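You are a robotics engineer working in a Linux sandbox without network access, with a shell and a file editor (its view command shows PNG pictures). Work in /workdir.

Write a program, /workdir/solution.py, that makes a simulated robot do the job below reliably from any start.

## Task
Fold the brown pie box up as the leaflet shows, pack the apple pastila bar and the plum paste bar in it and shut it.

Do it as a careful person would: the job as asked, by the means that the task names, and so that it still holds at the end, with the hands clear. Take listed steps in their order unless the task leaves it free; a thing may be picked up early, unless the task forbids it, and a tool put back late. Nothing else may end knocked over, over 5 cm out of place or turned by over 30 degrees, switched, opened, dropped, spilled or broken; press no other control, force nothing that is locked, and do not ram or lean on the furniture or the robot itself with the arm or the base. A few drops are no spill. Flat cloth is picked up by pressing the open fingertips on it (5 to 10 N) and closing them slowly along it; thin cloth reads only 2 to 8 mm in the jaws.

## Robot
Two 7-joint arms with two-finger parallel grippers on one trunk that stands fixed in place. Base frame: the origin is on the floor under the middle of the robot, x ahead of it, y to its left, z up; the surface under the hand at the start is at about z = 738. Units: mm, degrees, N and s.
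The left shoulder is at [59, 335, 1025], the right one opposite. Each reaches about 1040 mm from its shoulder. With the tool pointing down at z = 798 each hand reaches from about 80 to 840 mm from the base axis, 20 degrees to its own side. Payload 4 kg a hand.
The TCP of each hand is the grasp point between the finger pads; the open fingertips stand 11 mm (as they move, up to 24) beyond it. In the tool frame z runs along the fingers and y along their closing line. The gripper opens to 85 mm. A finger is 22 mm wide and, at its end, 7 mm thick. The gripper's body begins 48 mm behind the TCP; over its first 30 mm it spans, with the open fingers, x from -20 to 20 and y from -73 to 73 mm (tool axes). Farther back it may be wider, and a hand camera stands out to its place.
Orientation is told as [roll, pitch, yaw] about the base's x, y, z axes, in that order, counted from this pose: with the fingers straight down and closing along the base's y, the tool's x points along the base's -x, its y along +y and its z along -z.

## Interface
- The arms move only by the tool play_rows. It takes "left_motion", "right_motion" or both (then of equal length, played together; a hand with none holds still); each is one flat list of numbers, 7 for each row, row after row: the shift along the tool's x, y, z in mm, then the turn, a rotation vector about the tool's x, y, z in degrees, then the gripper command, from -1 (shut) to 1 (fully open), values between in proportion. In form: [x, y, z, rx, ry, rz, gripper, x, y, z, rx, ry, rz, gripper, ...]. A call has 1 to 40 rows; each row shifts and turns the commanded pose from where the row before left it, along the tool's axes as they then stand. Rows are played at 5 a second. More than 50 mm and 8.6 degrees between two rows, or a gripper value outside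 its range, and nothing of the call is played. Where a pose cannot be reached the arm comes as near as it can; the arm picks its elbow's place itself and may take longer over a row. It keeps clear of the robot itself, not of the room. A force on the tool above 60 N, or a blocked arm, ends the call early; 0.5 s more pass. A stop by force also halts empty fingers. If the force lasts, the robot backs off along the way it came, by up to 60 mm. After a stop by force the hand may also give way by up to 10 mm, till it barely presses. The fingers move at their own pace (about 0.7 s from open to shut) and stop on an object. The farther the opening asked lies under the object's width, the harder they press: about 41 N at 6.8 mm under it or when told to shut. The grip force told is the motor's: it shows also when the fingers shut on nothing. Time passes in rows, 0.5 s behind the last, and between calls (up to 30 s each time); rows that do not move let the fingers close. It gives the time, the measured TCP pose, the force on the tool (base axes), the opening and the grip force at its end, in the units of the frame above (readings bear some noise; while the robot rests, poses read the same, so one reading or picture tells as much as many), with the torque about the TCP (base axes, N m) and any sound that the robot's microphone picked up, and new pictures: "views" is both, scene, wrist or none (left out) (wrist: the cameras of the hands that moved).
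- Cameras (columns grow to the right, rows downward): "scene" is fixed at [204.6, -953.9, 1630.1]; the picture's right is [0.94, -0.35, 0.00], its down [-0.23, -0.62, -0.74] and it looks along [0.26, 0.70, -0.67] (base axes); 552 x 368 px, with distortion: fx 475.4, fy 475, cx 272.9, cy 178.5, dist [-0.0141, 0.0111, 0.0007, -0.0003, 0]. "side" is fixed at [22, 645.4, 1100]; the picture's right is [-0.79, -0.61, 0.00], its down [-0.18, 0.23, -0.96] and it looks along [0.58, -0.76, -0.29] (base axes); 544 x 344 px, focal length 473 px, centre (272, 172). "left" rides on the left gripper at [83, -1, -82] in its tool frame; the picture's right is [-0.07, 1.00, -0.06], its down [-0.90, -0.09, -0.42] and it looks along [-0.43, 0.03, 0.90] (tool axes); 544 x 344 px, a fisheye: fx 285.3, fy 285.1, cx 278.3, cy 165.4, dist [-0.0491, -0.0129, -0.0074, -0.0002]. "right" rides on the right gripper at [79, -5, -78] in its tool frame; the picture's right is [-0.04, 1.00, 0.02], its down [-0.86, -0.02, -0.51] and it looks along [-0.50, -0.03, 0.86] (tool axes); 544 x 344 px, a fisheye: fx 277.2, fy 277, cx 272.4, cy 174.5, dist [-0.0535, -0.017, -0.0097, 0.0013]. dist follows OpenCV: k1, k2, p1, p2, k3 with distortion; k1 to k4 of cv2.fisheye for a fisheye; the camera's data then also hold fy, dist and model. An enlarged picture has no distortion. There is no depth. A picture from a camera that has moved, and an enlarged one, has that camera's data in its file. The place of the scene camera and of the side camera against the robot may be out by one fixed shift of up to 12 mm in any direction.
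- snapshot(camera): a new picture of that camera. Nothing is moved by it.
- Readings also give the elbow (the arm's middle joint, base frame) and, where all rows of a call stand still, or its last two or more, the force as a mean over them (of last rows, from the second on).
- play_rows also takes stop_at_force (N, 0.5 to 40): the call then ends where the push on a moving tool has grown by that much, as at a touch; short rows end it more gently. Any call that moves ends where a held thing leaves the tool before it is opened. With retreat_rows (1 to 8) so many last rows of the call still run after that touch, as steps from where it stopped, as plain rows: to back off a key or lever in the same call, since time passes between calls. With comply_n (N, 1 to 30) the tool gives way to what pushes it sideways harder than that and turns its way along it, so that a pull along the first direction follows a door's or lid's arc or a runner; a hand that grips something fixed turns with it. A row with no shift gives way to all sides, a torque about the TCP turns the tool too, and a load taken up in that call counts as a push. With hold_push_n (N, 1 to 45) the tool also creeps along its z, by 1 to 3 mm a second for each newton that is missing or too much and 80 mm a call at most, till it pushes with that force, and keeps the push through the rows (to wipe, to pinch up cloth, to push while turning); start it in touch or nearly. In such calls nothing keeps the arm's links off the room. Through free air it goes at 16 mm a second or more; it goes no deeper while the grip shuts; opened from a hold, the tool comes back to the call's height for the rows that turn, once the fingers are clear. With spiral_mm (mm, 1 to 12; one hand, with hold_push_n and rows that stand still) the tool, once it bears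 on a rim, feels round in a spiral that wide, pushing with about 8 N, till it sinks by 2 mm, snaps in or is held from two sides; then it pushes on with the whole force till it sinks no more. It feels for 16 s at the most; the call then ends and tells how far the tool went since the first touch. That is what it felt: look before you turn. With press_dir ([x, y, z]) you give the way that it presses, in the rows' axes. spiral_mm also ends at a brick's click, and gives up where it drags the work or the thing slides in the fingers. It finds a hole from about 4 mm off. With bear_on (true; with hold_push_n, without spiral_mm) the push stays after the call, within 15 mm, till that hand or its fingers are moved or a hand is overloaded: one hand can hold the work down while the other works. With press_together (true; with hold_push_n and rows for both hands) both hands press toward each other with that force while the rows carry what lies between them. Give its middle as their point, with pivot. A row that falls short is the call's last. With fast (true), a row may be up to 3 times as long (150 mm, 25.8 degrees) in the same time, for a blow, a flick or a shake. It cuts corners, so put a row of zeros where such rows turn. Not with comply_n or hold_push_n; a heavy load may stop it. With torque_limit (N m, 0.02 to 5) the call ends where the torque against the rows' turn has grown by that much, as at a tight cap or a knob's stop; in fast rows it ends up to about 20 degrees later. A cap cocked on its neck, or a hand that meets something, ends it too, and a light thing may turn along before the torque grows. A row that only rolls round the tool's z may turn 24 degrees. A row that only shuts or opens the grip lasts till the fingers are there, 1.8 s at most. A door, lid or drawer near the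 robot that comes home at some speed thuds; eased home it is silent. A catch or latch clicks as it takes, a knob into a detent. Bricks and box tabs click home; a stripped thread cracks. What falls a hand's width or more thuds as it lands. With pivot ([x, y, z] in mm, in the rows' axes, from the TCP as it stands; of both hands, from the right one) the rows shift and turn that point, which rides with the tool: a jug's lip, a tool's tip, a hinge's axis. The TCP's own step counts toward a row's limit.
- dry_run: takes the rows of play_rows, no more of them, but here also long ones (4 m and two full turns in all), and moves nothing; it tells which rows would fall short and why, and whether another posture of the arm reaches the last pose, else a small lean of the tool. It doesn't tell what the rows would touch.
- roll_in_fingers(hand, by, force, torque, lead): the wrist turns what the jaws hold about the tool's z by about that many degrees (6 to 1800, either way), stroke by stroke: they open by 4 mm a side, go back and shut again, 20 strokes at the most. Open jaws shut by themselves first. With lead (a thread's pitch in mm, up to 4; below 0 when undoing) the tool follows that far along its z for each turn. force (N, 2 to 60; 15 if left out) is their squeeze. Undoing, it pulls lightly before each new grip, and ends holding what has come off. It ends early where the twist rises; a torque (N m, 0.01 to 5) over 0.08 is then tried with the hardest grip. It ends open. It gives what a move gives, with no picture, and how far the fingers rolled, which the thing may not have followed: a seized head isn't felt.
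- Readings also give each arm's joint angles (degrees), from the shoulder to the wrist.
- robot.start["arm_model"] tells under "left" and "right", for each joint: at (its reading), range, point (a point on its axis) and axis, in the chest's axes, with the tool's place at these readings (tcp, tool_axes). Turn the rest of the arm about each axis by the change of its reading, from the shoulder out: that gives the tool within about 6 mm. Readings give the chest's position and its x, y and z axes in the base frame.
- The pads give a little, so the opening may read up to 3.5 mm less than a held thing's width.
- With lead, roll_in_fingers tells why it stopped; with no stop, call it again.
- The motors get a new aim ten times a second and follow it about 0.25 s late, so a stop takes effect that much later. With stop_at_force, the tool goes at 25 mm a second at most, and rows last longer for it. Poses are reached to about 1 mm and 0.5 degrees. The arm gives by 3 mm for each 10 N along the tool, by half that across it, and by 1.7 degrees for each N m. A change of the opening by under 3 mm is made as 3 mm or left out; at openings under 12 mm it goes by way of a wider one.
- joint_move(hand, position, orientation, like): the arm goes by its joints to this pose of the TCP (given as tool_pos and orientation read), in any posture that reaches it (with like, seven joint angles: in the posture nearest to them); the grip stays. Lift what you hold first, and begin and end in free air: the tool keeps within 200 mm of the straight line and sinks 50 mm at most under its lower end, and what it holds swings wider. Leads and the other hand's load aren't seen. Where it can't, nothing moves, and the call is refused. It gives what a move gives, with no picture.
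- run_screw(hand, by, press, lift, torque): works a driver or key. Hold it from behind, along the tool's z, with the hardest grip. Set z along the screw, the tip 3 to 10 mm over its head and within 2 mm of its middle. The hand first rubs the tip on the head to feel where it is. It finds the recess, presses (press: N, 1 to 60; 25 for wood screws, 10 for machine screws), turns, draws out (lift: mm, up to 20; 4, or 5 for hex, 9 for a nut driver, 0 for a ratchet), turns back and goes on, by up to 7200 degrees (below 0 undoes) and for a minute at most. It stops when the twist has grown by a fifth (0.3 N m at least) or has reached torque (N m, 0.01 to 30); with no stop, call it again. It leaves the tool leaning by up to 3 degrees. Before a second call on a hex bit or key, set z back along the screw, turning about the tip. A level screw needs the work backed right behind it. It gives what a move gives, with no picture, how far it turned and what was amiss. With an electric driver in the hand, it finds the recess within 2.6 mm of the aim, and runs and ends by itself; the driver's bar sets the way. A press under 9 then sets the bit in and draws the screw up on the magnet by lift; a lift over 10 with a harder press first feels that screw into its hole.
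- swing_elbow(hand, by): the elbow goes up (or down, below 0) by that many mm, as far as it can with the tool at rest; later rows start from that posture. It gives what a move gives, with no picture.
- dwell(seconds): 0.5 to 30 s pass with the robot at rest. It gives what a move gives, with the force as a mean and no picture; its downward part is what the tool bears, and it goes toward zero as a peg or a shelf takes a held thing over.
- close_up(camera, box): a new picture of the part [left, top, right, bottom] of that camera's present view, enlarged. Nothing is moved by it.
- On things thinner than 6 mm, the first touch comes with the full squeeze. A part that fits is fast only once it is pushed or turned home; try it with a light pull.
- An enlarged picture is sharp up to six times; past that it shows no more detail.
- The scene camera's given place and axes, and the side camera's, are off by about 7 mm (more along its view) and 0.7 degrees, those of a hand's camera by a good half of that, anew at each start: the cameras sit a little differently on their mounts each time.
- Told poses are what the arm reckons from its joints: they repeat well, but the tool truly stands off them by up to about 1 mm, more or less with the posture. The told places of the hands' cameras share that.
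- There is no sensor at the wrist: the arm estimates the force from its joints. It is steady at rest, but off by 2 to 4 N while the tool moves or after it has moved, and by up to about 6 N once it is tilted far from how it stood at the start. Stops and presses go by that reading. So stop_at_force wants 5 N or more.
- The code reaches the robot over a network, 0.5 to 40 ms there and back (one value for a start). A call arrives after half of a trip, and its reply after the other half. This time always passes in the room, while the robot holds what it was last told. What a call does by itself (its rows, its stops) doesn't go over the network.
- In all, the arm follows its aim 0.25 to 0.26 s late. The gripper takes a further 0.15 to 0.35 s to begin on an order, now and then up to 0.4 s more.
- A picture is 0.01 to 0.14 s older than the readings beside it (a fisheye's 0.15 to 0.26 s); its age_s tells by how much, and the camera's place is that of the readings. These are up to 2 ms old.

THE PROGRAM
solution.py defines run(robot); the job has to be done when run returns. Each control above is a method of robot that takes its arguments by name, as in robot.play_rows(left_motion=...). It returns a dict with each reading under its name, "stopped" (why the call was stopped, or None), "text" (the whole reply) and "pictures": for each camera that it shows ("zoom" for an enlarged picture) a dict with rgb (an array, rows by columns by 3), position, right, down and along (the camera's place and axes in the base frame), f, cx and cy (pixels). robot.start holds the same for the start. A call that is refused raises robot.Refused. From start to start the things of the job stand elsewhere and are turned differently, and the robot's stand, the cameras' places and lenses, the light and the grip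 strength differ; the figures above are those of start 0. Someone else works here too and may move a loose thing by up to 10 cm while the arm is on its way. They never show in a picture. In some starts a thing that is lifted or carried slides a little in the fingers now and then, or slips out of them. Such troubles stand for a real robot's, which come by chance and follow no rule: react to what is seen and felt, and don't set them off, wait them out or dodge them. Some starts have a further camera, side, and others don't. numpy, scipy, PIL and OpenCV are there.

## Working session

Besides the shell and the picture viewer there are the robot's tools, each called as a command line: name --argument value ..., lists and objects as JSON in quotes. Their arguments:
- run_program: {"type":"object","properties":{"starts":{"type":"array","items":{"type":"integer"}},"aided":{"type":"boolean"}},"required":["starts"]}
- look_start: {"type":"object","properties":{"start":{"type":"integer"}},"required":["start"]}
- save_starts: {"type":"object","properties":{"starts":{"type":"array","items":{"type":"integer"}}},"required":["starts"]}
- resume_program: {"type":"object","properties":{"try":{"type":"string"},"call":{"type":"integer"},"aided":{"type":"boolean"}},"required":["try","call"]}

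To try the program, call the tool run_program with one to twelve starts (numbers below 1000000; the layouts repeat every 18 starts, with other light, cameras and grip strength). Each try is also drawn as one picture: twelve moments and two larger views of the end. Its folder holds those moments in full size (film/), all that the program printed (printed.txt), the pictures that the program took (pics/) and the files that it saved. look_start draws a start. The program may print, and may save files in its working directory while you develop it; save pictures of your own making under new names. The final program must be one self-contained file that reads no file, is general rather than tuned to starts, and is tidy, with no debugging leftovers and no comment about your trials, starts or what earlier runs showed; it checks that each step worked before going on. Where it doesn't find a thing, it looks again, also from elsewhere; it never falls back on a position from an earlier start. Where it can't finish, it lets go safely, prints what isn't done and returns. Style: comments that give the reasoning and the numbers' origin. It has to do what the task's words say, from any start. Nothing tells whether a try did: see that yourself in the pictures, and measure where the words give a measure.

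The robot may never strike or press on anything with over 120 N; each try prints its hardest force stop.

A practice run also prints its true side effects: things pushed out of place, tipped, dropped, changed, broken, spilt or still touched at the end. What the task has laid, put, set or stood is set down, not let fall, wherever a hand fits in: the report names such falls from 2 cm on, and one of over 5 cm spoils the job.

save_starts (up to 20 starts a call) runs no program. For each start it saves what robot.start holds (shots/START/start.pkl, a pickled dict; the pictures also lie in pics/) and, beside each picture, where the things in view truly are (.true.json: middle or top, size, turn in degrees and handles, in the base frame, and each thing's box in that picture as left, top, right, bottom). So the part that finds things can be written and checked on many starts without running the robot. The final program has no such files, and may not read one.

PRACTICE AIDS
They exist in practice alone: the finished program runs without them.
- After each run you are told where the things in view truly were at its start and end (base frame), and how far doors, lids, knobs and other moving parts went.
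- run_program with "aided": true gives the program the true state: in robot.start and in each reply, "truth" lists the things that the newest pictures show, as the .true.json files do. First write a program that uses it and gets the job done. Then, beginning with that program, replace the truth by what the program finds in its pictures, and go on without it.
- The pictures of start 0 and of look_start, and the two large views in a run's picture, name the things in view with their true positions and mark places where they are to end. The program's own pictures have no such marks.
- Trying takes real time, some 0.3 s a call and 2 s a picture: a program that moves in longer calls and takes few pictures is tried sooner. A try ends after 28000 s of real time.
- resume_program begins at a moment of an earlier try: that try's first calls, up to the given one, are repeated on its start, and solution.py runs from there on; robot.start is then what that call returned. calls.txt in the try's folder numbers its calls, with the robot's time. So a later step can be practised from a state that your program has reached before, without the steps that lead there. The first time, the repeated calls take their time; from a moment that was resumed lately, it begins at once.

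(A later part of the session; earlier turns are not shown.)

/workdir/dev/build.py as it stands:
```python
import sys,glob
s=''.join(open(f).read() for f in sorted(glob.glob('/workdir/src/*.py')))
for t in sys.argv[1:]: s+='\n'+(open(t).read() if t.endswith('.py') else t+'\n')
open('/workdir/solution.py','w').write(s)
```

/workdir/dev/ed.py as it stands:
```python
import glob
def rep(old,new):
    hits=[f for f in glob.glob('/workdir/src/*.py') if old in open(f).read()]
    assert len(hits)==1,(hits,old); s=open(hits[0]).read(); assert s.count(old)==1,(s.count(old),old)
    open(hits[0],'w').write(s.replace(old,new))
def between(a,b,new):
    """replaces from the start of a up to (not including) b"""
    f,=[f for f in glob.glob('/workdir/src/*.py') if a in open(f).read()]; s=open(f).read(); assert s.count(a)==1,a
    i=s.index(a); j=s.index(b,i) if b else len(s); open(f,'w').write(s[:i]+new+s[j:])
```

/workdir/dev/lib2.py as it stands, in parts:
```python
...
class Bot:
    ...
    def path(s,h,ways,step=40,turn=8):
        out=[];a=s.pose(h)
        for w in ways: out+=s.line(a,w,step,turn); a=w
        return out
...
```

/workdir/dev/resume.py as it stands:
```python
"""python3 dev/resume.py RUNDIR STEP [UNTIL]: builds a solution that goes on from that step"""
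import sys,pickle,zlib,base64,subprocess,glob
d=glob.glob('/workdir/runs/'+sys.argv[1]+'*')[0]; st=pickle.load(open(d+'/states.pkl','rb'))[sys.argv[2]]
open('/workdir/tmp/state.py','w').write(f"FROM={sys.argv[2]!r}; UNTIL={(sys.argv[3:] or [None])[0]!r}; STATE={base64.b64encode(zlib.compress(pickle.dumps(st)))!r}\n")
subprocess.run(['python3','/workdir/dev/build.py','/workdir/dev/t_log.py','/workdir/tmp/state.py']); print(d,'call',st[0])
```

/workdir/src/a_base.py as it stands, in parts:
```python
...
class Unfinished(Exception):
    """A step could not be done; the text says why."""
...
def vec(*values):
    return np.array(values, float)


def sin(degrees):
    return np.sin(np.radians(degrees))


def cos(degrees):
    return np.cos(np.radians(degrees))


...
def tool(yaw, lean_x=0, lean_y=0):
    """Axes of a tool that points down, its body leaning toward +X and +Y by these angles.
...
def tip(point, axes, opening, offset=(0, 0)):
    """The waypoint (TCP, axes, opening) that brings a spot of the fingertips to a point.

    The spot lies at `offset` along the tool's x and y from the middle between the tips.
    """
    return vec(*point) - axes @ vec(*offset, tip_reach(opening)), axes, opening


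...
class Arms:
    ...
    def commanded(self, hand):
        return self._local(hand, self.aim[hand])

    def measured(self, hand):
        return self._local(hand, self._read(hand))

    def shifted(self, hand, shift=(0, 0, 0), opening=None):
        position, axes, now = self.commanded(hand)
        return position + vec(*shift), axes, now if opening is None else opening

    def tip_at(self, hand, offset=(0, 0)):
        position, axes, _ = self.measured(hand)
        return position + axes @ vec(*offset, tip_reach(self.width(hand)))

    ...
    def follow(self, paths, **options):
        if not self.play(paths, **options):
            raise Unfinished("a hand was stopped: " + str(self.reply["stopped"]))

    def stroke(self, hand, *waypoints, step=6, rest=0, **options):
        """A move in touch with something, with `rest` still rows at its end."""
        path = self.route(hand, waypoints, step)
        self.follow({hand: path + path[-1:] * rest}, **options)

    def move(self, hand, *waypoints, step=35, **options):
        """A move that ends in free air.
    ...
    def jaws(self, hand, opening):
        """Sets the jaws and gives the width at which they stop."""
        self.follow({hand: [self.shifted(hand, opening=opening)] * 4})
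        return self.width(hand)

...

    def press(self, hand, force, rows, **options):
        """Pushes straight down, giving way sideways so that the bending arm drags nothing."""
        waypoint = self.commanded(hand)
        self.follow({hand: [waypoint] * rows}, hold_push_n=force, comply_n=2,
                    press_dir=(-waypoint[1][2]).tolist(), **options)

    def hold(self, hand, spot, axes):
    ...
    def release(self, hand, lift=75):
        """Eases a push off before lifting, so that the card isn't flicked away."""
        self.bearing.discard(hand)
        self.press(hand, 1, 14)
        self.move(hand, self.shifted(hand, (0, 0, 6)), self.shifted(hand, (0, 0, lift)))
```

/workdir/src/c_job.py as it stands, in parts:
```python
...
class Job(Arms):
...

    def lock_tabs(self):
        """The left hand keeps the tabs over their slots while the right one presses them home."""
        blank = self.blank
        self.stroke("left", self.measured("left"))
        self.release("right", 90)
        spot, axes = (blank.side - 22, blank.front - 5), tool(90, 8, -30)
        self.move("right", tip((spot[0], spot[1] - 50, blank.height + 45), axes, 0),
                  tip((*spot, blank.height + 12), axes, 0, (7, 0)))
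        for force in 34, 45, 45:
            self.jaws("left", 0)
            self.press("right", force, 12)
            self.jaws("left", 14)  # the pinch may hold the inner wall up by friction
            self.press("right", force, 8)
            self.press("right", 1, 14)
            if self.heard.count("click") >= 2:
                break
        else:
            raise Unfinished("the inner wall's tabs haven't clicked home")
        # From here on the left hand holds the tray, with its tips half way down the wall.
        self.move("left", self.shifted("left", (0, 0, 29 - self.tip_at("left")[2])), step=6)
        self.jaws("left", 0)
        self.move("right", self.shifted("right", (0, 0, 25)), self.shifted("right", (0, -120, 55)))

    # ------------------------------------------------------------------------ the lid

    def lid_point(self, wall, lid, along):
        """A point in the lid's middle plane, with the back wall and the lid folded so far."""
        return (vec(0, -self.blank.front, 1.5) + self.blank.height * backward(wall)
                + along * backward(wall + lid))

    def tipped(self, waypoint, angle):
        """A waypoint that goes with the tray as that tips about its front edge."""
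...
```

```bash
cd /workdir; sed -n '/== roll_inner_wall/,$p' runs/098_start46/log.txt | cut -c1-190 | head -32; echo; sed -n '/== roll_inner_wall/,/== place_tray/p' runs/098_start38/log.txt | cut -c1-190; echo; sed -n '/== roll_inner_wall/,/== place_tray/p' runs/071_start46/log.txt | cut -c1-190;  grep -n "pie b\[" runs/098_start*/log.txt | cut -c1-220
```

```text
== roll_inner_wall
117 roll_inner_wall+16 | l p[-40 222 63] e[-1 1 -0] F[1 0 0] g70.0/0 |
118 roll_inner_wall+18 | l p[-38 79 71] e[-0 -0 3] F[1 1 2] g70.3/1 | fw=80 wt=15 iw=62
119 roll_inner_wall+18 | l p[-40 63 30] e[0 -3 5] F[1 -1 5] g27.2/2 | ns=88 nfe=90 ffe=90 fw=90 wt=18 iw=131
120 roll_inner_wall+23 | l p[-40 65 22] e[-0 -3 5] F[0 -2 5] g35.3/2 | wt=20
121 roll_inner_wall+27 | l p[-41 66 22] e[-1 -3 0] F[-0 -2 -0] g22.1/5 | wt=34 iw=128
122 roll_inner_wall+27 | l p[-41 69 23] e[-1 -4 -0] F[-0 -4 -0] g16.0/9 | wt=43 iw=126
123 roll_inner_wall+27 | l p[-42 72 23] e[-1 -1 -1] F[1 -3 -0] g10.4/7 | wt=56 iw=122
== lock_tabs
124 lock_tabs+3 | l p[-41 72 23] e[0 0 0] F[-2 3 -0] g10.4/5 | wt=57 iw=120
125 press+3 | r p[-4 -25 9] e[-4 -2 -1] F[-1 -0 1] g0.0/12 | brown[-1 -3 2 -0 0]
126 release+4 | r p[-3 -32 98] e[-3 -8 -1] F[-1 1 -2] g0.0/18 |
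127 lock_tabs+6 | r p[61 79 72] e[0 0 -1] F[-2 -1 -0] g0.0/17 |
128 lock_tabs+9 | l p[-42 71 25] e[-0 -1 2] F[-0 1 -1] g9.2/22 | wt=60 brown[-2 -3 4 -0 1]
129 press+3 | r p[62 93 33] e[2 15 -39] F[-5 4 27] g0.0/18 | brown[-7 -9 4 -3 1]
130 lock_tabs+11 | l p[-44 67 25] e[-2 -5 2] F[-1 -1 1] g14.8/0 | wt=55 iw=118
131 press+3 | r p[58 91 5] e[-1 14 -66] F[-5 1 30] g0.0/18 | iw=121 brown[-19 -15 2 -13 0]
132 press+3 | r p[56 90 6] e[-3 13 -66] F[-0 1 1] g0.0/18 |
133 lock_tabs+9 | l p[-44 64 25] e[-2 -8 2] F[0 -3 -0] g12.0/21 | wt=59 brown[-16 -16 3 -10 0]
134 press+3 | r p[55 93 5] e[-4 16 -66] F[1 4 45] g0.0/18 |
135 lock_tabs+11 | l p[-44 66 26] e[-2 -6 3] F[-1 -1 -0] g16.5/5 | wt=51 brown[-17 -14 2 -11 0]
136 press+3 | r p[55 93 5] e[-4 16 -66] F[3 5 45] g0.0/18 | wt=54
137 press+3 | r p[49 90 6] e[-9 15 -66] F[0 1 2] g0.0/18 | wt=56
138 lock_tabs+9 | l p[-45 64 25] e[-3 -8 2] F[-0 -3 0] g11.5/21 | wt=59 brown[-15 -16 2 -9 0]
139 press+3 | r p[48 92 5] e[-10 17 -66] F[5 7 43] g0.0/18 |
140 lock_tabs+11 | l p[-43 67 26] e[-2 -5 3] F[-1 -1 2] g16.0/4 | wt=52 brown[-16 -13 2 -11 0]
141 press+3 | r p[48 92 5] e[-10 17 -66] F[3 7 45] g0.0/18 |
142 press+3 | r p[42 91 5] e[-15 15 -66] F[-0 1 3] g0.0/18 | wt=54

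== roll_inner_wall
117 roll_inner_wall+16 | l p[-34 215 63] e[0 0 -0] F[1 0 -0] g70.4/0 |
118 roll_inner_wall+18 | l p[-32 75 70] e[0 1 1] F[-0 2 4] g70.4/0 | fw=79 wt=9 iw=71
119 roll_inner_wall+18 | l p[-34 58 30] e[1 -2 5] F[-0 -2 6] g26.7/2 | fs=88 nfe=90 ffe=90 fw=90 wt=18 iw=132
120 roll_inner_wall+23 | l p[-35 60 20] e[0 -2 4] F[1 -3 6] g34.7/1 | ns=88 wt=22
121 roll_inner_wall+27 | l p[-36 60 21] e[-0 -3 -0] F[3 -4 2] g22.0/6 | wt=34 iw=128
122 roll_inner_wall+27 | l p[-36 65 21] e[-1 -1 -1] F[2 -4 0] g13.3/2 | wt=52 iw=122
123 roll_inner_wall+27 | l p[-36 66 21] e[-1 -1 -1] F[1 -1 2] g9.9/16 | wt=55 stopped in row 2 (left hand): the held thing left the tool; the commanded pose is now the measured one
124 roll_inner_wall+27 | l p[-35 66 22] e[-0 -1 0] F[-1 -2 2] g11.2/9 | stopped in row 3 (left hand): the held thing left the tool; the commanded pose is now the measured one
125 roll_inner_wall+27 | l p[-35 66 22] e[-0 -1 0] F[0 -2 2] g10.5/6 |
== lock_tabs
126 lock_tabs+3 | l p[-35 66 22] e[0 0 -0] F[-1 0 2] g9.9/5 | wt=58
127 press+3 | r p[-4 -20 8] e[-3 -2 0] F[2 -2 2] g0.0/35 | iw=120
128 release+4 | r p[-3 -22 96] e[-2 -3 -2] F[1 0 -1] g0.0/36 | brown[1 -1 2 -1 0]
129 lock_tabs+6 | r p[55 72 73] e[-0 -0 -0] F[-0 -0 -0] g0.0/36 | wt=59
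130 lock_tabs+9 | l p[-36 66 22] e[-0 -0 0] F[2 1 0] g9.3/24 |
131 press+3 | r p[55 72 67] e[0 -0 -6] F[-1 -3 34] g0.0/35 | wt=61
132 lock_tabs+11 | l p[-36 66 22] e[-1 0 0] F[3 -0 1] g13.9/0 | wt=90 iw=90 heard: click, click
133 press+3 | r p[55 71 64] e[0 -2 -10] F[-0 -3 33] g0.0/35 | ns=90 fs=90 wt=94 iw=86
134 press+3 | r p[49 68 62] e[-5 -4 -12] F[0 -0 0] g0.0/37 | brown[-2 0 2 0 0]
135 lock_tabs+19 | l p[-35 66 29] e[-0 0 1] F[1 -0 2] g13.9/0 |
136 lock_tabs+20 | l p[-36 66 29] e[-0 0 -0] F[2 1 2] g9.6/45 |
137 lock_tabs+21 | r p[54 -53 111] e[-0 -6 -17] F[-0 1 -1] g0.0/36 | brown[-3 -2 2 0 0]
== place_tray

== roll_inner_wall
114 roll_inner_wall+16 | l p[-39 221 63] e[-0 0 -0] F[0 1 0] g70.0/0 |
115 roll_inner_wall+18 | l p[-38 81 70] e[0 1 1] F[1 1 2] g70.3/1 | fw=78 wt=63 iw=11
116 roll_inner_wall+18 | l p[-40 65 26] e[0 -1 2] F[-0 -1 1] g27.2/1 | ns=90 fs=90 nfe=90 ffe=90 fw=89 wt=89 iw=65 stopped in row 14 (left hand): the held thing left the tool; the commanded 
117 roll_inner_wall+18 | l p[-40 66 25] e[0 0 1] F[1 -2 2] g27.2/1 | iw=67
118 roll_inner_wall+24 | l p[-41 69 25] e[-1 -4 -1] F[2 -8 -0] g17.9/11 | wt=81 iw=87
119 roll_inner_wall+24 | l p[-41 72 26] e[-1 -2 -0] F[0 -6 -0] g12.9/12 | wt=71 iw=104
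120 roll_inner_wall+24 | l p[-41 73 26] e[-1 -0 -1] F[0 -3 -0] g9.5/18 | iw=110
== lock_tabs
121 lock_tabs+3 | l p[-41 73 26] e[0 0 0] F[-0 -2 1] g9.5/17 |
122 press+3 | r p[-3 -26 8] e[-4 -1 1] F[-1 0 0] g0.0/12 |
123 release+4 | r p[-1 -26 98] e[-1 -1 1] F[-2 -0 -3] g0.0/18 |
124 lock_tabs+6 | r p[60 78 73] e[-1 -0 0] F[-1 0 -1] g0.0/17 |
125 lock_tabs+9 | l p[-41 74 25] e[-0 1 -0] F[-0 0 -0] g9.2/11 | iw=108
126 press+3 | r p[60 78 64] e[-0 -0 -10] F[-2 -1 31] g0.0/12 | wt=93 iw=88 heard: click, click
127 lock_tabs+18 | l p[-42 74 26] e[-1 1 0] F[1 -1 -0] g14.0/0 | wt=95 iw=85
128 press+3 | r p[60 77 63] e[0 -2 -11] F[-2 -2 29] g0.0/12 |
129 lock_tabs+20 | l p[-42 74 26] e[-1 1 -0] F[-5 2 -0] g9.5/22 |
130 press+3 | r p[55 75 62] e[-4 -4 -12] F[-1 0 1] g0.0/18 | brown[2 -1 2 0 0]
131 release+4 | r p[55 74 87] e[-4 -5 -12] F[-1 -0 -1] g0.0/18 |
132 lock_tabs+22 | r p[55 -46 117] e[-0 0 -0] F[-1 -0 -0] g0.0/18 |
== place_tray
runs/098_start42/log.txt:62:43 lift_edge+17 | r p[148 -20 0] e[0 1 2] F[-0 0 5] g0.0/17 | pie b[255 26 133 -85 0]
```

```bash
cd /workdir
PYTHONPATH=dev python3 - <<'E'
from ed import *
between('    def lock_tabs(self):','    # ------------------------------------------------------------------------ the lid','''    def lock_tabs(self):
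        """The left hand keeps the tabs over their slots while the right one presses them home."""
        blank, axes = self.blank, tool(90, 8, -30)  # leaning clear of the left hand's camera
        self.stroke("left", self.measured("left"))
        self.release("right", 90)
        for force in 34, 45, 45, 45:
            self.jaws("left", 0)
            # The wall's inner edge stands highest. The flat of the fingertips comes on it, and
            # pushes at a slant so as not to slide off.
            edge = vec(blank.side - 22, self.tip_at("left")[1] - 4, blank.height + 6)
            self.move("right", tip(edge + (0, -40, 40), axes, 0),
                      tip(edge + (0, -1, 6), axes, 0, (2, 0)))
            self.press("right", force, 12, slant=12)
            if self.tip_at("right")[2] > blank.height - 3:
                self.jaws("left", 14)  # the pinch may hold the inner wall up by friction
                self.press("right", force, 8, slant=12)
            self.release("right")
            if self.heard.count("click") >= 2:
                break
        else:
            raise Unfinished("the inner wall's tabs haven't clicked home")
        # From here on the left hand holds the tray, with its tips half way down the wall.
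        self.jaws("left", 14)
        self.move("left", self.shifted("left", (0, 0, 29 - self.tip_at("left")[2])), step=6)
        self.jaws("left", 0)
        self.move("right", self.shifted("right", (0, -120, 0)))

''')
rep('''    def press(self, hand, force, rows, **options):
        """Pushes straight down, giving way sideways so that the bending arm drags nothing."""
        waypoint = self.commanded(hand)
        self.follow({hand: [waypoint] * rows}, hold_push_n=force, comply_n=2,
                    press_dir=(-waypoint[1][2]).tolist(), **options)
''','''    def press(self, hand, force, rows, slant=0, **options):
        """Pushes down, or `slant` degrees toward +Y.

        The hand gives way sideways, so that the bending arm drags nothing.
        """
        waypoint = self.commanded(hand)
        direction = vec(0, sin(slant), -cos(slant)) @ waypoint[1]
        self.follow({hand: [waypoint] * rows}, hold_push_n=force, comply_n=2,
                    press_dir=direction.tolist(), **options)
''')
E
python3 dev/resume.py 098_start46 lock_tabs
```

```text
/workdir/runs/098_start46 call 123
```

resume_program --try "098_start46" --call 123 --aided true

```text
start 46: the program ran to its end; ended at 832 s after 138 calls; force stops 0; side effects: none; picture: runs/099_start46/film.png
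truly, at the start (base frame, mm): brown pie box middle [566.0, -242.0, 739.0], turned -169.0 degrees; apple pastila bar middle [437.0, 100.0, 756.0], turned 84.0 degrees; brown pie box inside top [566.0, -244.0, 740.0], turned -169.0 degrees; plum paste bar middle [523.0, 112.0, 756.0], turned 97.0 degrees; brown pie box right side middle [457.0, -264.0, 739.0], turned to -0.0 degrees (shut 90.0, open 0.0); brown pie box right back ear middle [477.0, -365.0, 739.0], turned to 0.0 degrees (shut 90.0, open 0.0); brown pie box right front ear middle [437.0, -161.0, 739.0], turned to -0.0 degrees (shut 90.0, open 0.0); brown pie box back wall middle [586.0, -346.0, 739.0], turned to -0.0 degrees (shut 90.0, open 0.0); brown pie box front wall middle [545.0, -139.0, 739.0], turned to -0.0 degrees (shut 90.0, open 0.0); sweets board middle [486.0, 105.0, 743.0], turned 173.0 degrees; brown pie box wall top middle [539.0, -107.0, 739.0], turned to -0.0 degrees (shut 90.0, open 0.0); brown pie box inner wall middle [533.0, -76.0, 739.0], turned to 0.0 degrees (shut 90.0, open 0.0); brown pie box left side middle [675.0, -221.0, 739.0], turned to -0.0 degrees (shut 90.0, open 0.0); brown pie box right lid wing middle [508.0, -467.0, 739.0], turned to 0.0 degrees (shut 90.0, open 0.0); brown pie box lid middle [605.0, -445.0, 739.0], turned to 0.0 degrees (shut 90.0, open 0.0); brown pie box left back ear middle [694.0, -322.0, 739.0], turned to 0.0 degrees (shut 90.0, open 0.0)
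truly, at the end (base frame, mm): brown pie box middle [564.0, -123.0, 739.0], turned 167.0 degrees; apple pastila bar middle [573.0, -86.0, 751.0], turned 166.0 degrees; brown pie box inside top [563.0, -125.0, 740.0], turned 167.0 degrees; plum paste bar middle [560.0, -145.0, 751.0], turned 168.0 degrees; brown pie box right back ear middle [496.0, -184.0, 768.0], turned to 89.5 degrees (shut 90.0, open 0.0); brown pie box back wall middle [547.0, -200.0, 768.0], turned to 87.8 degrees (shut 90.0, open 0.0); sweets board middle [486.0, 105.0, 743.0], turned 173.0 degrees; orange t-shirt middle [665.0, -699.0, 769.0], its own corners (two of the hem, then the upper outer ends) [[676.0, -778.0, 739.0], [661.0, -706.0, 739.0], [759.0, -642.0, 739.0], [592.0, -760.0, 739.0]], the middle of its top edge [680.0, -614.0, 742.0], 21% lying open; brown pie box left back ear middle [599.0, -207.0, 768.0], turned to 89.5 degrees (shut 90.0, open 0.0); brown pie box lid middle [562.0, -130.0, 795.0], turned to 92.7 degrees (shut 90.0, open 0.0)
truly, parts that move: brown pie box right side turns from 90 (shut) to 0 (open) degrees: -0 at the start, -0 to 161.7 on the way, 89.8 at the end; brown pie box right back ear turns from 90 (shut) to 0 (open) degrees: 0 at the start, -78.9 to 150.3 on the way, 89.5 at the end; brown pie box right front ear turns from 90 (shut) to 0 (open) degrees: -0 at the start, -78.9 to 149.3 on the way, 89.6 at the end; brown pie box back wall turns from 90 (shut) to 0 (open) degrees: -0 at the start, -4.6 to 90.4 on the way, 87.8 at the end; brown pie box front wall turns from 90 (shut) to 0 (open) degrees: -0 at the start, -0.2 to 90.5 on the way, 89.5 at the end; brown pie box wall top turns from 90 (shut) to 0 (open) degrees: -0 at the start, -0.2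 to 95 on the way, 89.7 at the end; brown pie box inner wall turns from 90 (shut) to 0 (open) degrees: 0 at the start, 0 to 131.3 on the way, 89.6 at the end; brown pie box left side turns from 90 (shut) to 0 (open) degrees: -0 at the start, -0 to 161.3 on the way, 89.8 at the end
gap -0.9; ns90 fs90 nfe90 ffe90 nbe87 fbe87 fw90 wt94 iw87; @[559 -133 -12]; bw84 nw55 fwg56 flap54; bw-2 nw96 fwg96; wt90 bw41 lid6; bw38; bw88 lid93 flap87; DONE
```

```bash
cd /workdir && sed -n '1,/== crease_lid/p' runs/099_start46/log.txt | cut -c1-190
```

```text
== lock_tabs
124 lock_tabs+3 | l p[-41 72 23] e[0 0 0] F[-1 3 -0] g10.4/5 | ns=88 fs=88 nfe=90 ffe=90 nbe=87 fbe=87 fw=90 wt=57 iw=120
125 press+7 | r p[-4 -26 9] e[-3 -2 -1] F[-1 -1 0] g0.0/13 |
126 release+4 | r p[-2 -31 99] e[-2 -7 -1] F[-2 1 -1] g0.0/18 |
127 lock_tabs+6 | l p[-42 72 25] e[-1 -1 2] F[-1 1 -1] g9.2/22 | wt=59 brown[-2 -2 4 -0 1]
128 lock_tabs+10 | r p[61 68 70] e[0 -0 -1] F[-1 1 1] g0.0/17 |
129 press+7 | r p[62 72 63] e[1 3 -8] F[-2 -7 33] g0.0/12 | wt=62 iw=118 brown[0 -1 5 1 2]
130 lock_tabs+14 | l p[-41 73 23] e[0 1 -0] F[-1 2 1] g14.3/1 | wt=70 iw=108 bw=-2 brown[0 -1 8 1 4]
131 press+7 | r p[61 82 61] e[0 12 -10] F[-1 -6 32] g0.0/13 | brown[3 -2 17 3 11]
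132 press+7 | r p[58 79 62] e[-3 9 -9] F[1 -0 0] g0.0/18 | wt=65 iw=110 bw=-0 brown[4 3 2 5 0] stopped in row 5 (left hand): the held thing left the tool; the commanded pose is now the measu
133 press+7 | r p[61 68 65] e[0 0 -4] F[-0 -1 -1] g0.0/17 | wt=64
134 release+4 | r p[59 68 140] e[-2 -0 -4] F[-1 -0 0] g0.0/18 | iw=112
135 lock_tabs+6 | l p[-41 71 23] e[-1 -1 -0] F[-1 0 1] g9.2/21 | iw=116 brown[-4 -3 3 -0 0]
136 lock_tabs+10 | r p[60 69 71] e[0 1 -0] F[-3 -2 -0] g0.0/18 |
137 press+7 | r p[61 74 63] e[2 4 -8] F[-1 -10 44] g0.0/12 | wt=69 iw=111 brown[-2 -2 5 -0 2]
138 lock_tabs+14 | l p[-41 74 23] e[-1 1 -0] F[-0 3 1] g14.3/1 | wt=94 iw=86 bw=-3 brown[-2 -1 9 1 5] heard: click, click
139 press+7 | r p[59 85 59] e[1 15 -12] F[2 -6 44] g0.0/12 | brown[3 -4 21 4 14]
140 press+7 | r p[53 81 60] e[-6 11 -12] F[-1 -1 1] g0.0/18 | brown[2 1 4 8 2] stopped in row 6 (left hand): the held thing left the tool; the commanded pose is now the measured one
141 press+7 | r p[61 69 66] e[1 0 -5] F[-1 -1 -1] g0.0/18 | bw=-0 brown[-0 1 2 6 0]
142 release+4 | r p[61 71 140] e[1 2 -5] F[-0 0 -1] g0.0/18 |
143 lock_tabs+22 | l p[-41 71 23] e[0 0 -0] F[-1 -1 -0] g13.2/0 |
144 lock_tabs+23 | l p[-42 71 29] e[-0 0 -0] F[0 1 -0] g13.2/0 | brown[-2 2 6 6 1]
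145 lock_tabs+24 | l p[-41 71 29] e[0 -0 0] F[0 -1 0] g9.5/22 | brown[-9 -4 7 -1 2]
146 lock_tabs+25 | r p[60 -49 140] e[-1 0 0] F[-2 0 -0] g0.0/18 |
== place_tray
147 place_tray+10 | l p[-28 156 30] e[-1 0 1] F[1 -0 -0] g9.5/22 | brown[-2 79 7 -5 2]
148 look_down+2 | r p[-37 -146 190] e[1 1 1] F[2 0 0] g85.1/0 | brown[-11 -3 7 -1 2]
   fit [ 572.2 -135.9  736.8] -12.1 [] 0.43
   fit [ 559.4 -133.2  736.8] -12.1 [] 0.62
   fit [ 559.4 -133.2  736.8] -12.1 [] 0.64
   fit [ 559.4 -133.2  736.8] -12.1 [] 0.62
   fit [ 559.4 -133.2  736.8] -12.1 [] 0.62
   fit [ 559.4 -133.2  736.8] -12.1 [] 0.62
   fit [ 559.2 -133.2  736.8] -12.0 [] 0.57
   fit [ 559.4 -133.2  736.8] -12.1 [] 0.62
   fit [ 560.4 -133.3  736.8] -12.3 [] 0.5
   fit [ 559.4 -133.2  736.8] -12.1 [] 0.62
== crease_lid
```

```bash
cd /workdir
PYTHONPATH=dev python3 - <<'E'
from ed import *
rep('''    def press(self, hand, force, rows, slant=0, **options):
        """Pushes down, or `slant` degrees toward +Y.

        The hand gives way sideways, so that the bending arm drags nothing.
        """
        waypoint = self.commanded(hand)
        direction = vec(0, sin(slant), -cos(slant)) @ waypoint[1]
        self.follow({hand: [waypoint] * rows}, hold_push_n=force, comply_n=2,
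                    press_dir=direction.tolist(), **options)
''','''    def press(self, hand, force, rows, **options):
        """Pushes straight down, giving way sideways so that the bending arm drags nothing."""
        waypoint = self.commanded(hand)
        self.follow({hand: [waypoint] * rows}, hold_push_n=force, comply_n=2,
                    press_dir=(-waypoint[1][2]).tolist(), **options)
''')
rep('tool(90, 8, -30)  #','tool(90, 24, -16)  #')
rep('''            # The wall's inner edge stands highest. The flat of the fingertips comes on it, and
            # pushes at a slant so as not to slide off.
''','''            # The wall's inner edge stands highest, so the middle of a fingertip comes on that.
''')
rep('tip(edge + (0, -1, 6), axes, 0, (2, 0)))','tip(edge + (0, 0, 6), axes, 0, (1, -7)))')
rep('force, 12, slant=12)','force, 12)')
rep('force, 8, slant=12)','force, 8)')
E
python3 - <<'E'
import sys; sys.path.insert(0,'/workdir/src')
from a_base import *
print(tool(90,24,-16).round(2))
E
python3 dev/resume.py 098_start46 lock_tabs place_tray
```

```text
[[-0.06 -0.91 -0.4 ]
 [-0.96 -0.06  0.27]
 [-0.27  0.4  -0.88]]
/workdir/runs/098_start46 call 123
```

resume_program --try "098_start46" --call 123 --aided true

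```text
start 46: the program ran to its end; ended at 477 s after 16 calls; force stops 0; side effects: pie box front is still touched; pie box inner is still touched; picture: runs/100_start46/film.png
truly, at the start (base frame, mm): brown pie box middle [566.0, -242.0, 739.0], turned -169.0 degrees; apple pastila bar middle [437.0, 100.0, 756.0], turned 84.0 degrees; brown pie box inside top [566.0, -244.0, 740.0], turned -169.0 degrees; plum paste bar middle [523.0, 112.0, 756.0], turned 97.0 degrees; brown pie box right side middle [457.0, -264.0, 739.0], turned to -0.0 degrees (shut 90.0, open 0.0); brown pie box right back ear middle [477.0, -365.0, 739.0], turned to 0.0 degrees (shut 90.0, open 0.0); brown pie box right front ear middle [437.0, -161.0, 739.0], turned to -0.0 degrees (shut 90.0, open 0.0); brown pie box back wall middle [586.0, -346.0, 739.0], turned to -0.0 degrees (shut 90.0, open 0.0); brown pie box front wall middle [545.0, -139.0, 739.0], turned to -0.0 degrees (shut 90.0, open 0.0); sweets board middle [486.0, 105.0, 743.0], turned 173.0 degrees; brown pie box wall top middle [539.0, -107.0, 739.0], turned to -0.0 degrees (shut 90.0, open 0.0); brown pie box inner wall middle [533.0, -76.0, 739.0], turned to 0.0 degrees (shut 90.0, open 0.0); brown pie box left side middle [675.0, -221.0, 739.0], turned to -0.0 degrees (shut 90.0, open 0.0); brown pie box right lid wing middle [508.0, -467.0, 739.0], turned to 0.0 degrees (shut 90.0, open 0.0); brown pie box lid middle [605.0, -445.0, 739.0], turned to 0.0 degrees (shut 90.0, open 0.0); brown pie box left back ear middle [694.0, -322.0, 739.0], turned to 0.0 degrees (shut 90.0, open 0.0)
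truly, at the end (base frame, mm): brown pie box middle [569.0, -134.0, 739.0], turned 168.0 degrees; apple pastila bar middle [437.0, 100.0, 756.0], turned 84.0 degrees; brown pie box inside top [568.0, -135.0, 741.0], turned 168.0 degrees; plum paste bar middle [523.0, 112.0, 756.0], turned 97.0 degrees; brown pie box wall top middle [584.0, -62.0, 796.0], turned to 92.3 degrees (shut 90.0, open 0.0); brown pie box front wall middle [585.0, -58.0, 768.0], turned to 89.6 degrees (shut 90.0, open 0.0); brown pie box inner wall middle [584.0, -65.0, 768.0], turned to 88.1 degrees (shut 90.0, open 0.0); brown pie box right side middle [488.0, -116.0, 768.0], turned to 89.7 degrees (shut 90.0, open 0.0); brown pie box left front ear middle [634.0, -72.0, 768.0], turned to 89.6 degrees (shut 90.0, open 0.0); brown pie box left side middle [649.0, -151.0, 768.0], turned to 89.7 degrees (shut 90.0, open 0.0); brown pie box right back ear middle [501.0, -196.0, 768.0], turned to 87.2 degrees (shut 90.0, open 0.0); sweets board middle [486.0, 105.0, 743.0], turned 173.0 degrees; brown pie box left back ear middle [605.0, -218.0, 768.0], turned to 87.2 degrees (shut 90.0, open 0.0); brown pie box back wall middle [546.0, -237.0, 739.0], turned to -0.0 degrees (shut 90.0, open 0.0); brown pie box lid middle [525.0, -335.0, 739.0], turned to 0.0 degrees (shut 90.0, open 0.0); brown pie box right lid wing middle [427.0, -317.0, 739.0], turned to 0.0 degrees (shut 90.0, open 0.0)
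truly, parts that move: brown pie box right side turns from 90 (shut) to 0 (open) degrees: -0 at the start, -0 to 89.7 on the way, 89.7 at the end; brown pie box right back ear turns from 90 (shut) to 0 (open) degrees: 0 at the start, 0 to 87.3 on the way, 87.2 at the end; brown pie box right front ear turns from 90 (shut) to 0 (open) degrees: -0 at the start, -0 to -0 on the way, -0 at the end; brown pie box back wall turns from 90 (shut) to 0 (open) degrees: -0 at the start, -1.2 to 0.2 on the way, -0 at the end; brown pie box front wall turns from 90 (shut) to 0 (open) degrees: -0 at the start, -0 to 90.5 on the way, 89.6 at the end; brown pie box wall top turns from 90 (shut) to 0 (open) degrees: -0 at the start, -0 to 92.8 on the way, 92.3 at the end; brown pie box inner wall turns from 90 (shut) to 0 (open) degrees: 0 at the start, 0 to 121.9 on the way, 88.1 at the end; brown pie box left side turns from 90 (shut) to 0 (open) degrees: -0 at the start, -0 to 89.7 on the way, 89.7 at the end
ns90 fs90 nbe87 fbe87 fw90 wt92 iw88; @[568 -133 -12]; ffe90; DONE
```

```bash
cd /workdir && sed -n '1,/== crease_lid/p' runs/100_start46/log.txt | grep -v "  fit" | cut -c1-190
```

```text
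== lock_tabs
124 lock_tabs+3 | l p[-41 72 23] e[0 0 0] F[-2 2 -0] g10.4/5 | ns=88 fs=88 nbe=87 fbe=87 fw=90 wt=57 iw=120
125 press+3 | r p[-4 -26 8] e[-3 -2 -1] F[-1 1 2] g0.0/13 |
126 release+4 | r p[-2 -30 98] e[-2 -6 -2] F[-1 1 -1] g0.0/18 |
127 lock_tabs+6 | l p[-42 71 25] e[-0 -1 2] F[1 1 -2] g9.2/22 | wt=60 brown[-2 -3 4 -0 1]
128 lock_tabs+9 | r p[54 68 72] e[0 0 -1] F[0 -1 0] g0.0/18 |
129 press+3 | r p[55 69 63] e[1 1 -9] F[-3 -2 33] g0.0/18 | iw=119
130 lock_tabs+13 | l p[-42 72 23] e[-0 -1 -0] F[0 0 0] g14.0/0 | wt=88 iw=92 brown[-1 -2 2 -0 0] heard: click, click
131 press+3 | r p[55 68 60] e[1 -0 -13] F[1 -3 33] g0.0/17 | wt=93 iw=88
132 press+3 | r p[51 66 60] e[-2 -3 -12] F[1 -0 1] g0.0/18 | brown[-3 -2 2 -0 0]
133 release+4 | r p[54 64 135] e[0 -5 -13] F[-0 -1 0] g0.0/18 |
134 lock_tabs+21 | l p[-41 71 23] e[0 -1 -0] F[-0 -0 0] g14.0/0 |
135 lock_tabs+22 | l p[-41 72 29] e[-0 -1 -0] F[-1 0 0] g14.0/0 |
136 lock_tabs+23 | l p[-42 72 29] e[-0 0 -0] F[-1 0 0] g9.5/21 |
137 lock_tabs+24 | r p[54 -56 136] e[0 -0 1] F[-0 -1 1] g0.0/18 |
== place_tray
138 place_tray+10 | l p[-27 157 29] e[0 0 -0] F[0 -1 0] g9.5/21 | brown[6 79 2 -4 0]
139 look_down+2 | r p[-38 -146 189] e[0 1 1] F[3 1 -2] g85.1/0 | ffe=90 brown[-2 -3 2 0 0]
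```

```bash
cd /workdir
python3 dev/build.py && awk 'length>100' solution.py; python3 -m pyflakes solution.py 2>&1 | head; python3 -c "import ast;ast.parse(open('solution.py').read())"; cp solution.py tmp/final_101.py; wc -l solution.py
```

```text
python3.13: No module named pyflakes
1566 solution.py
```

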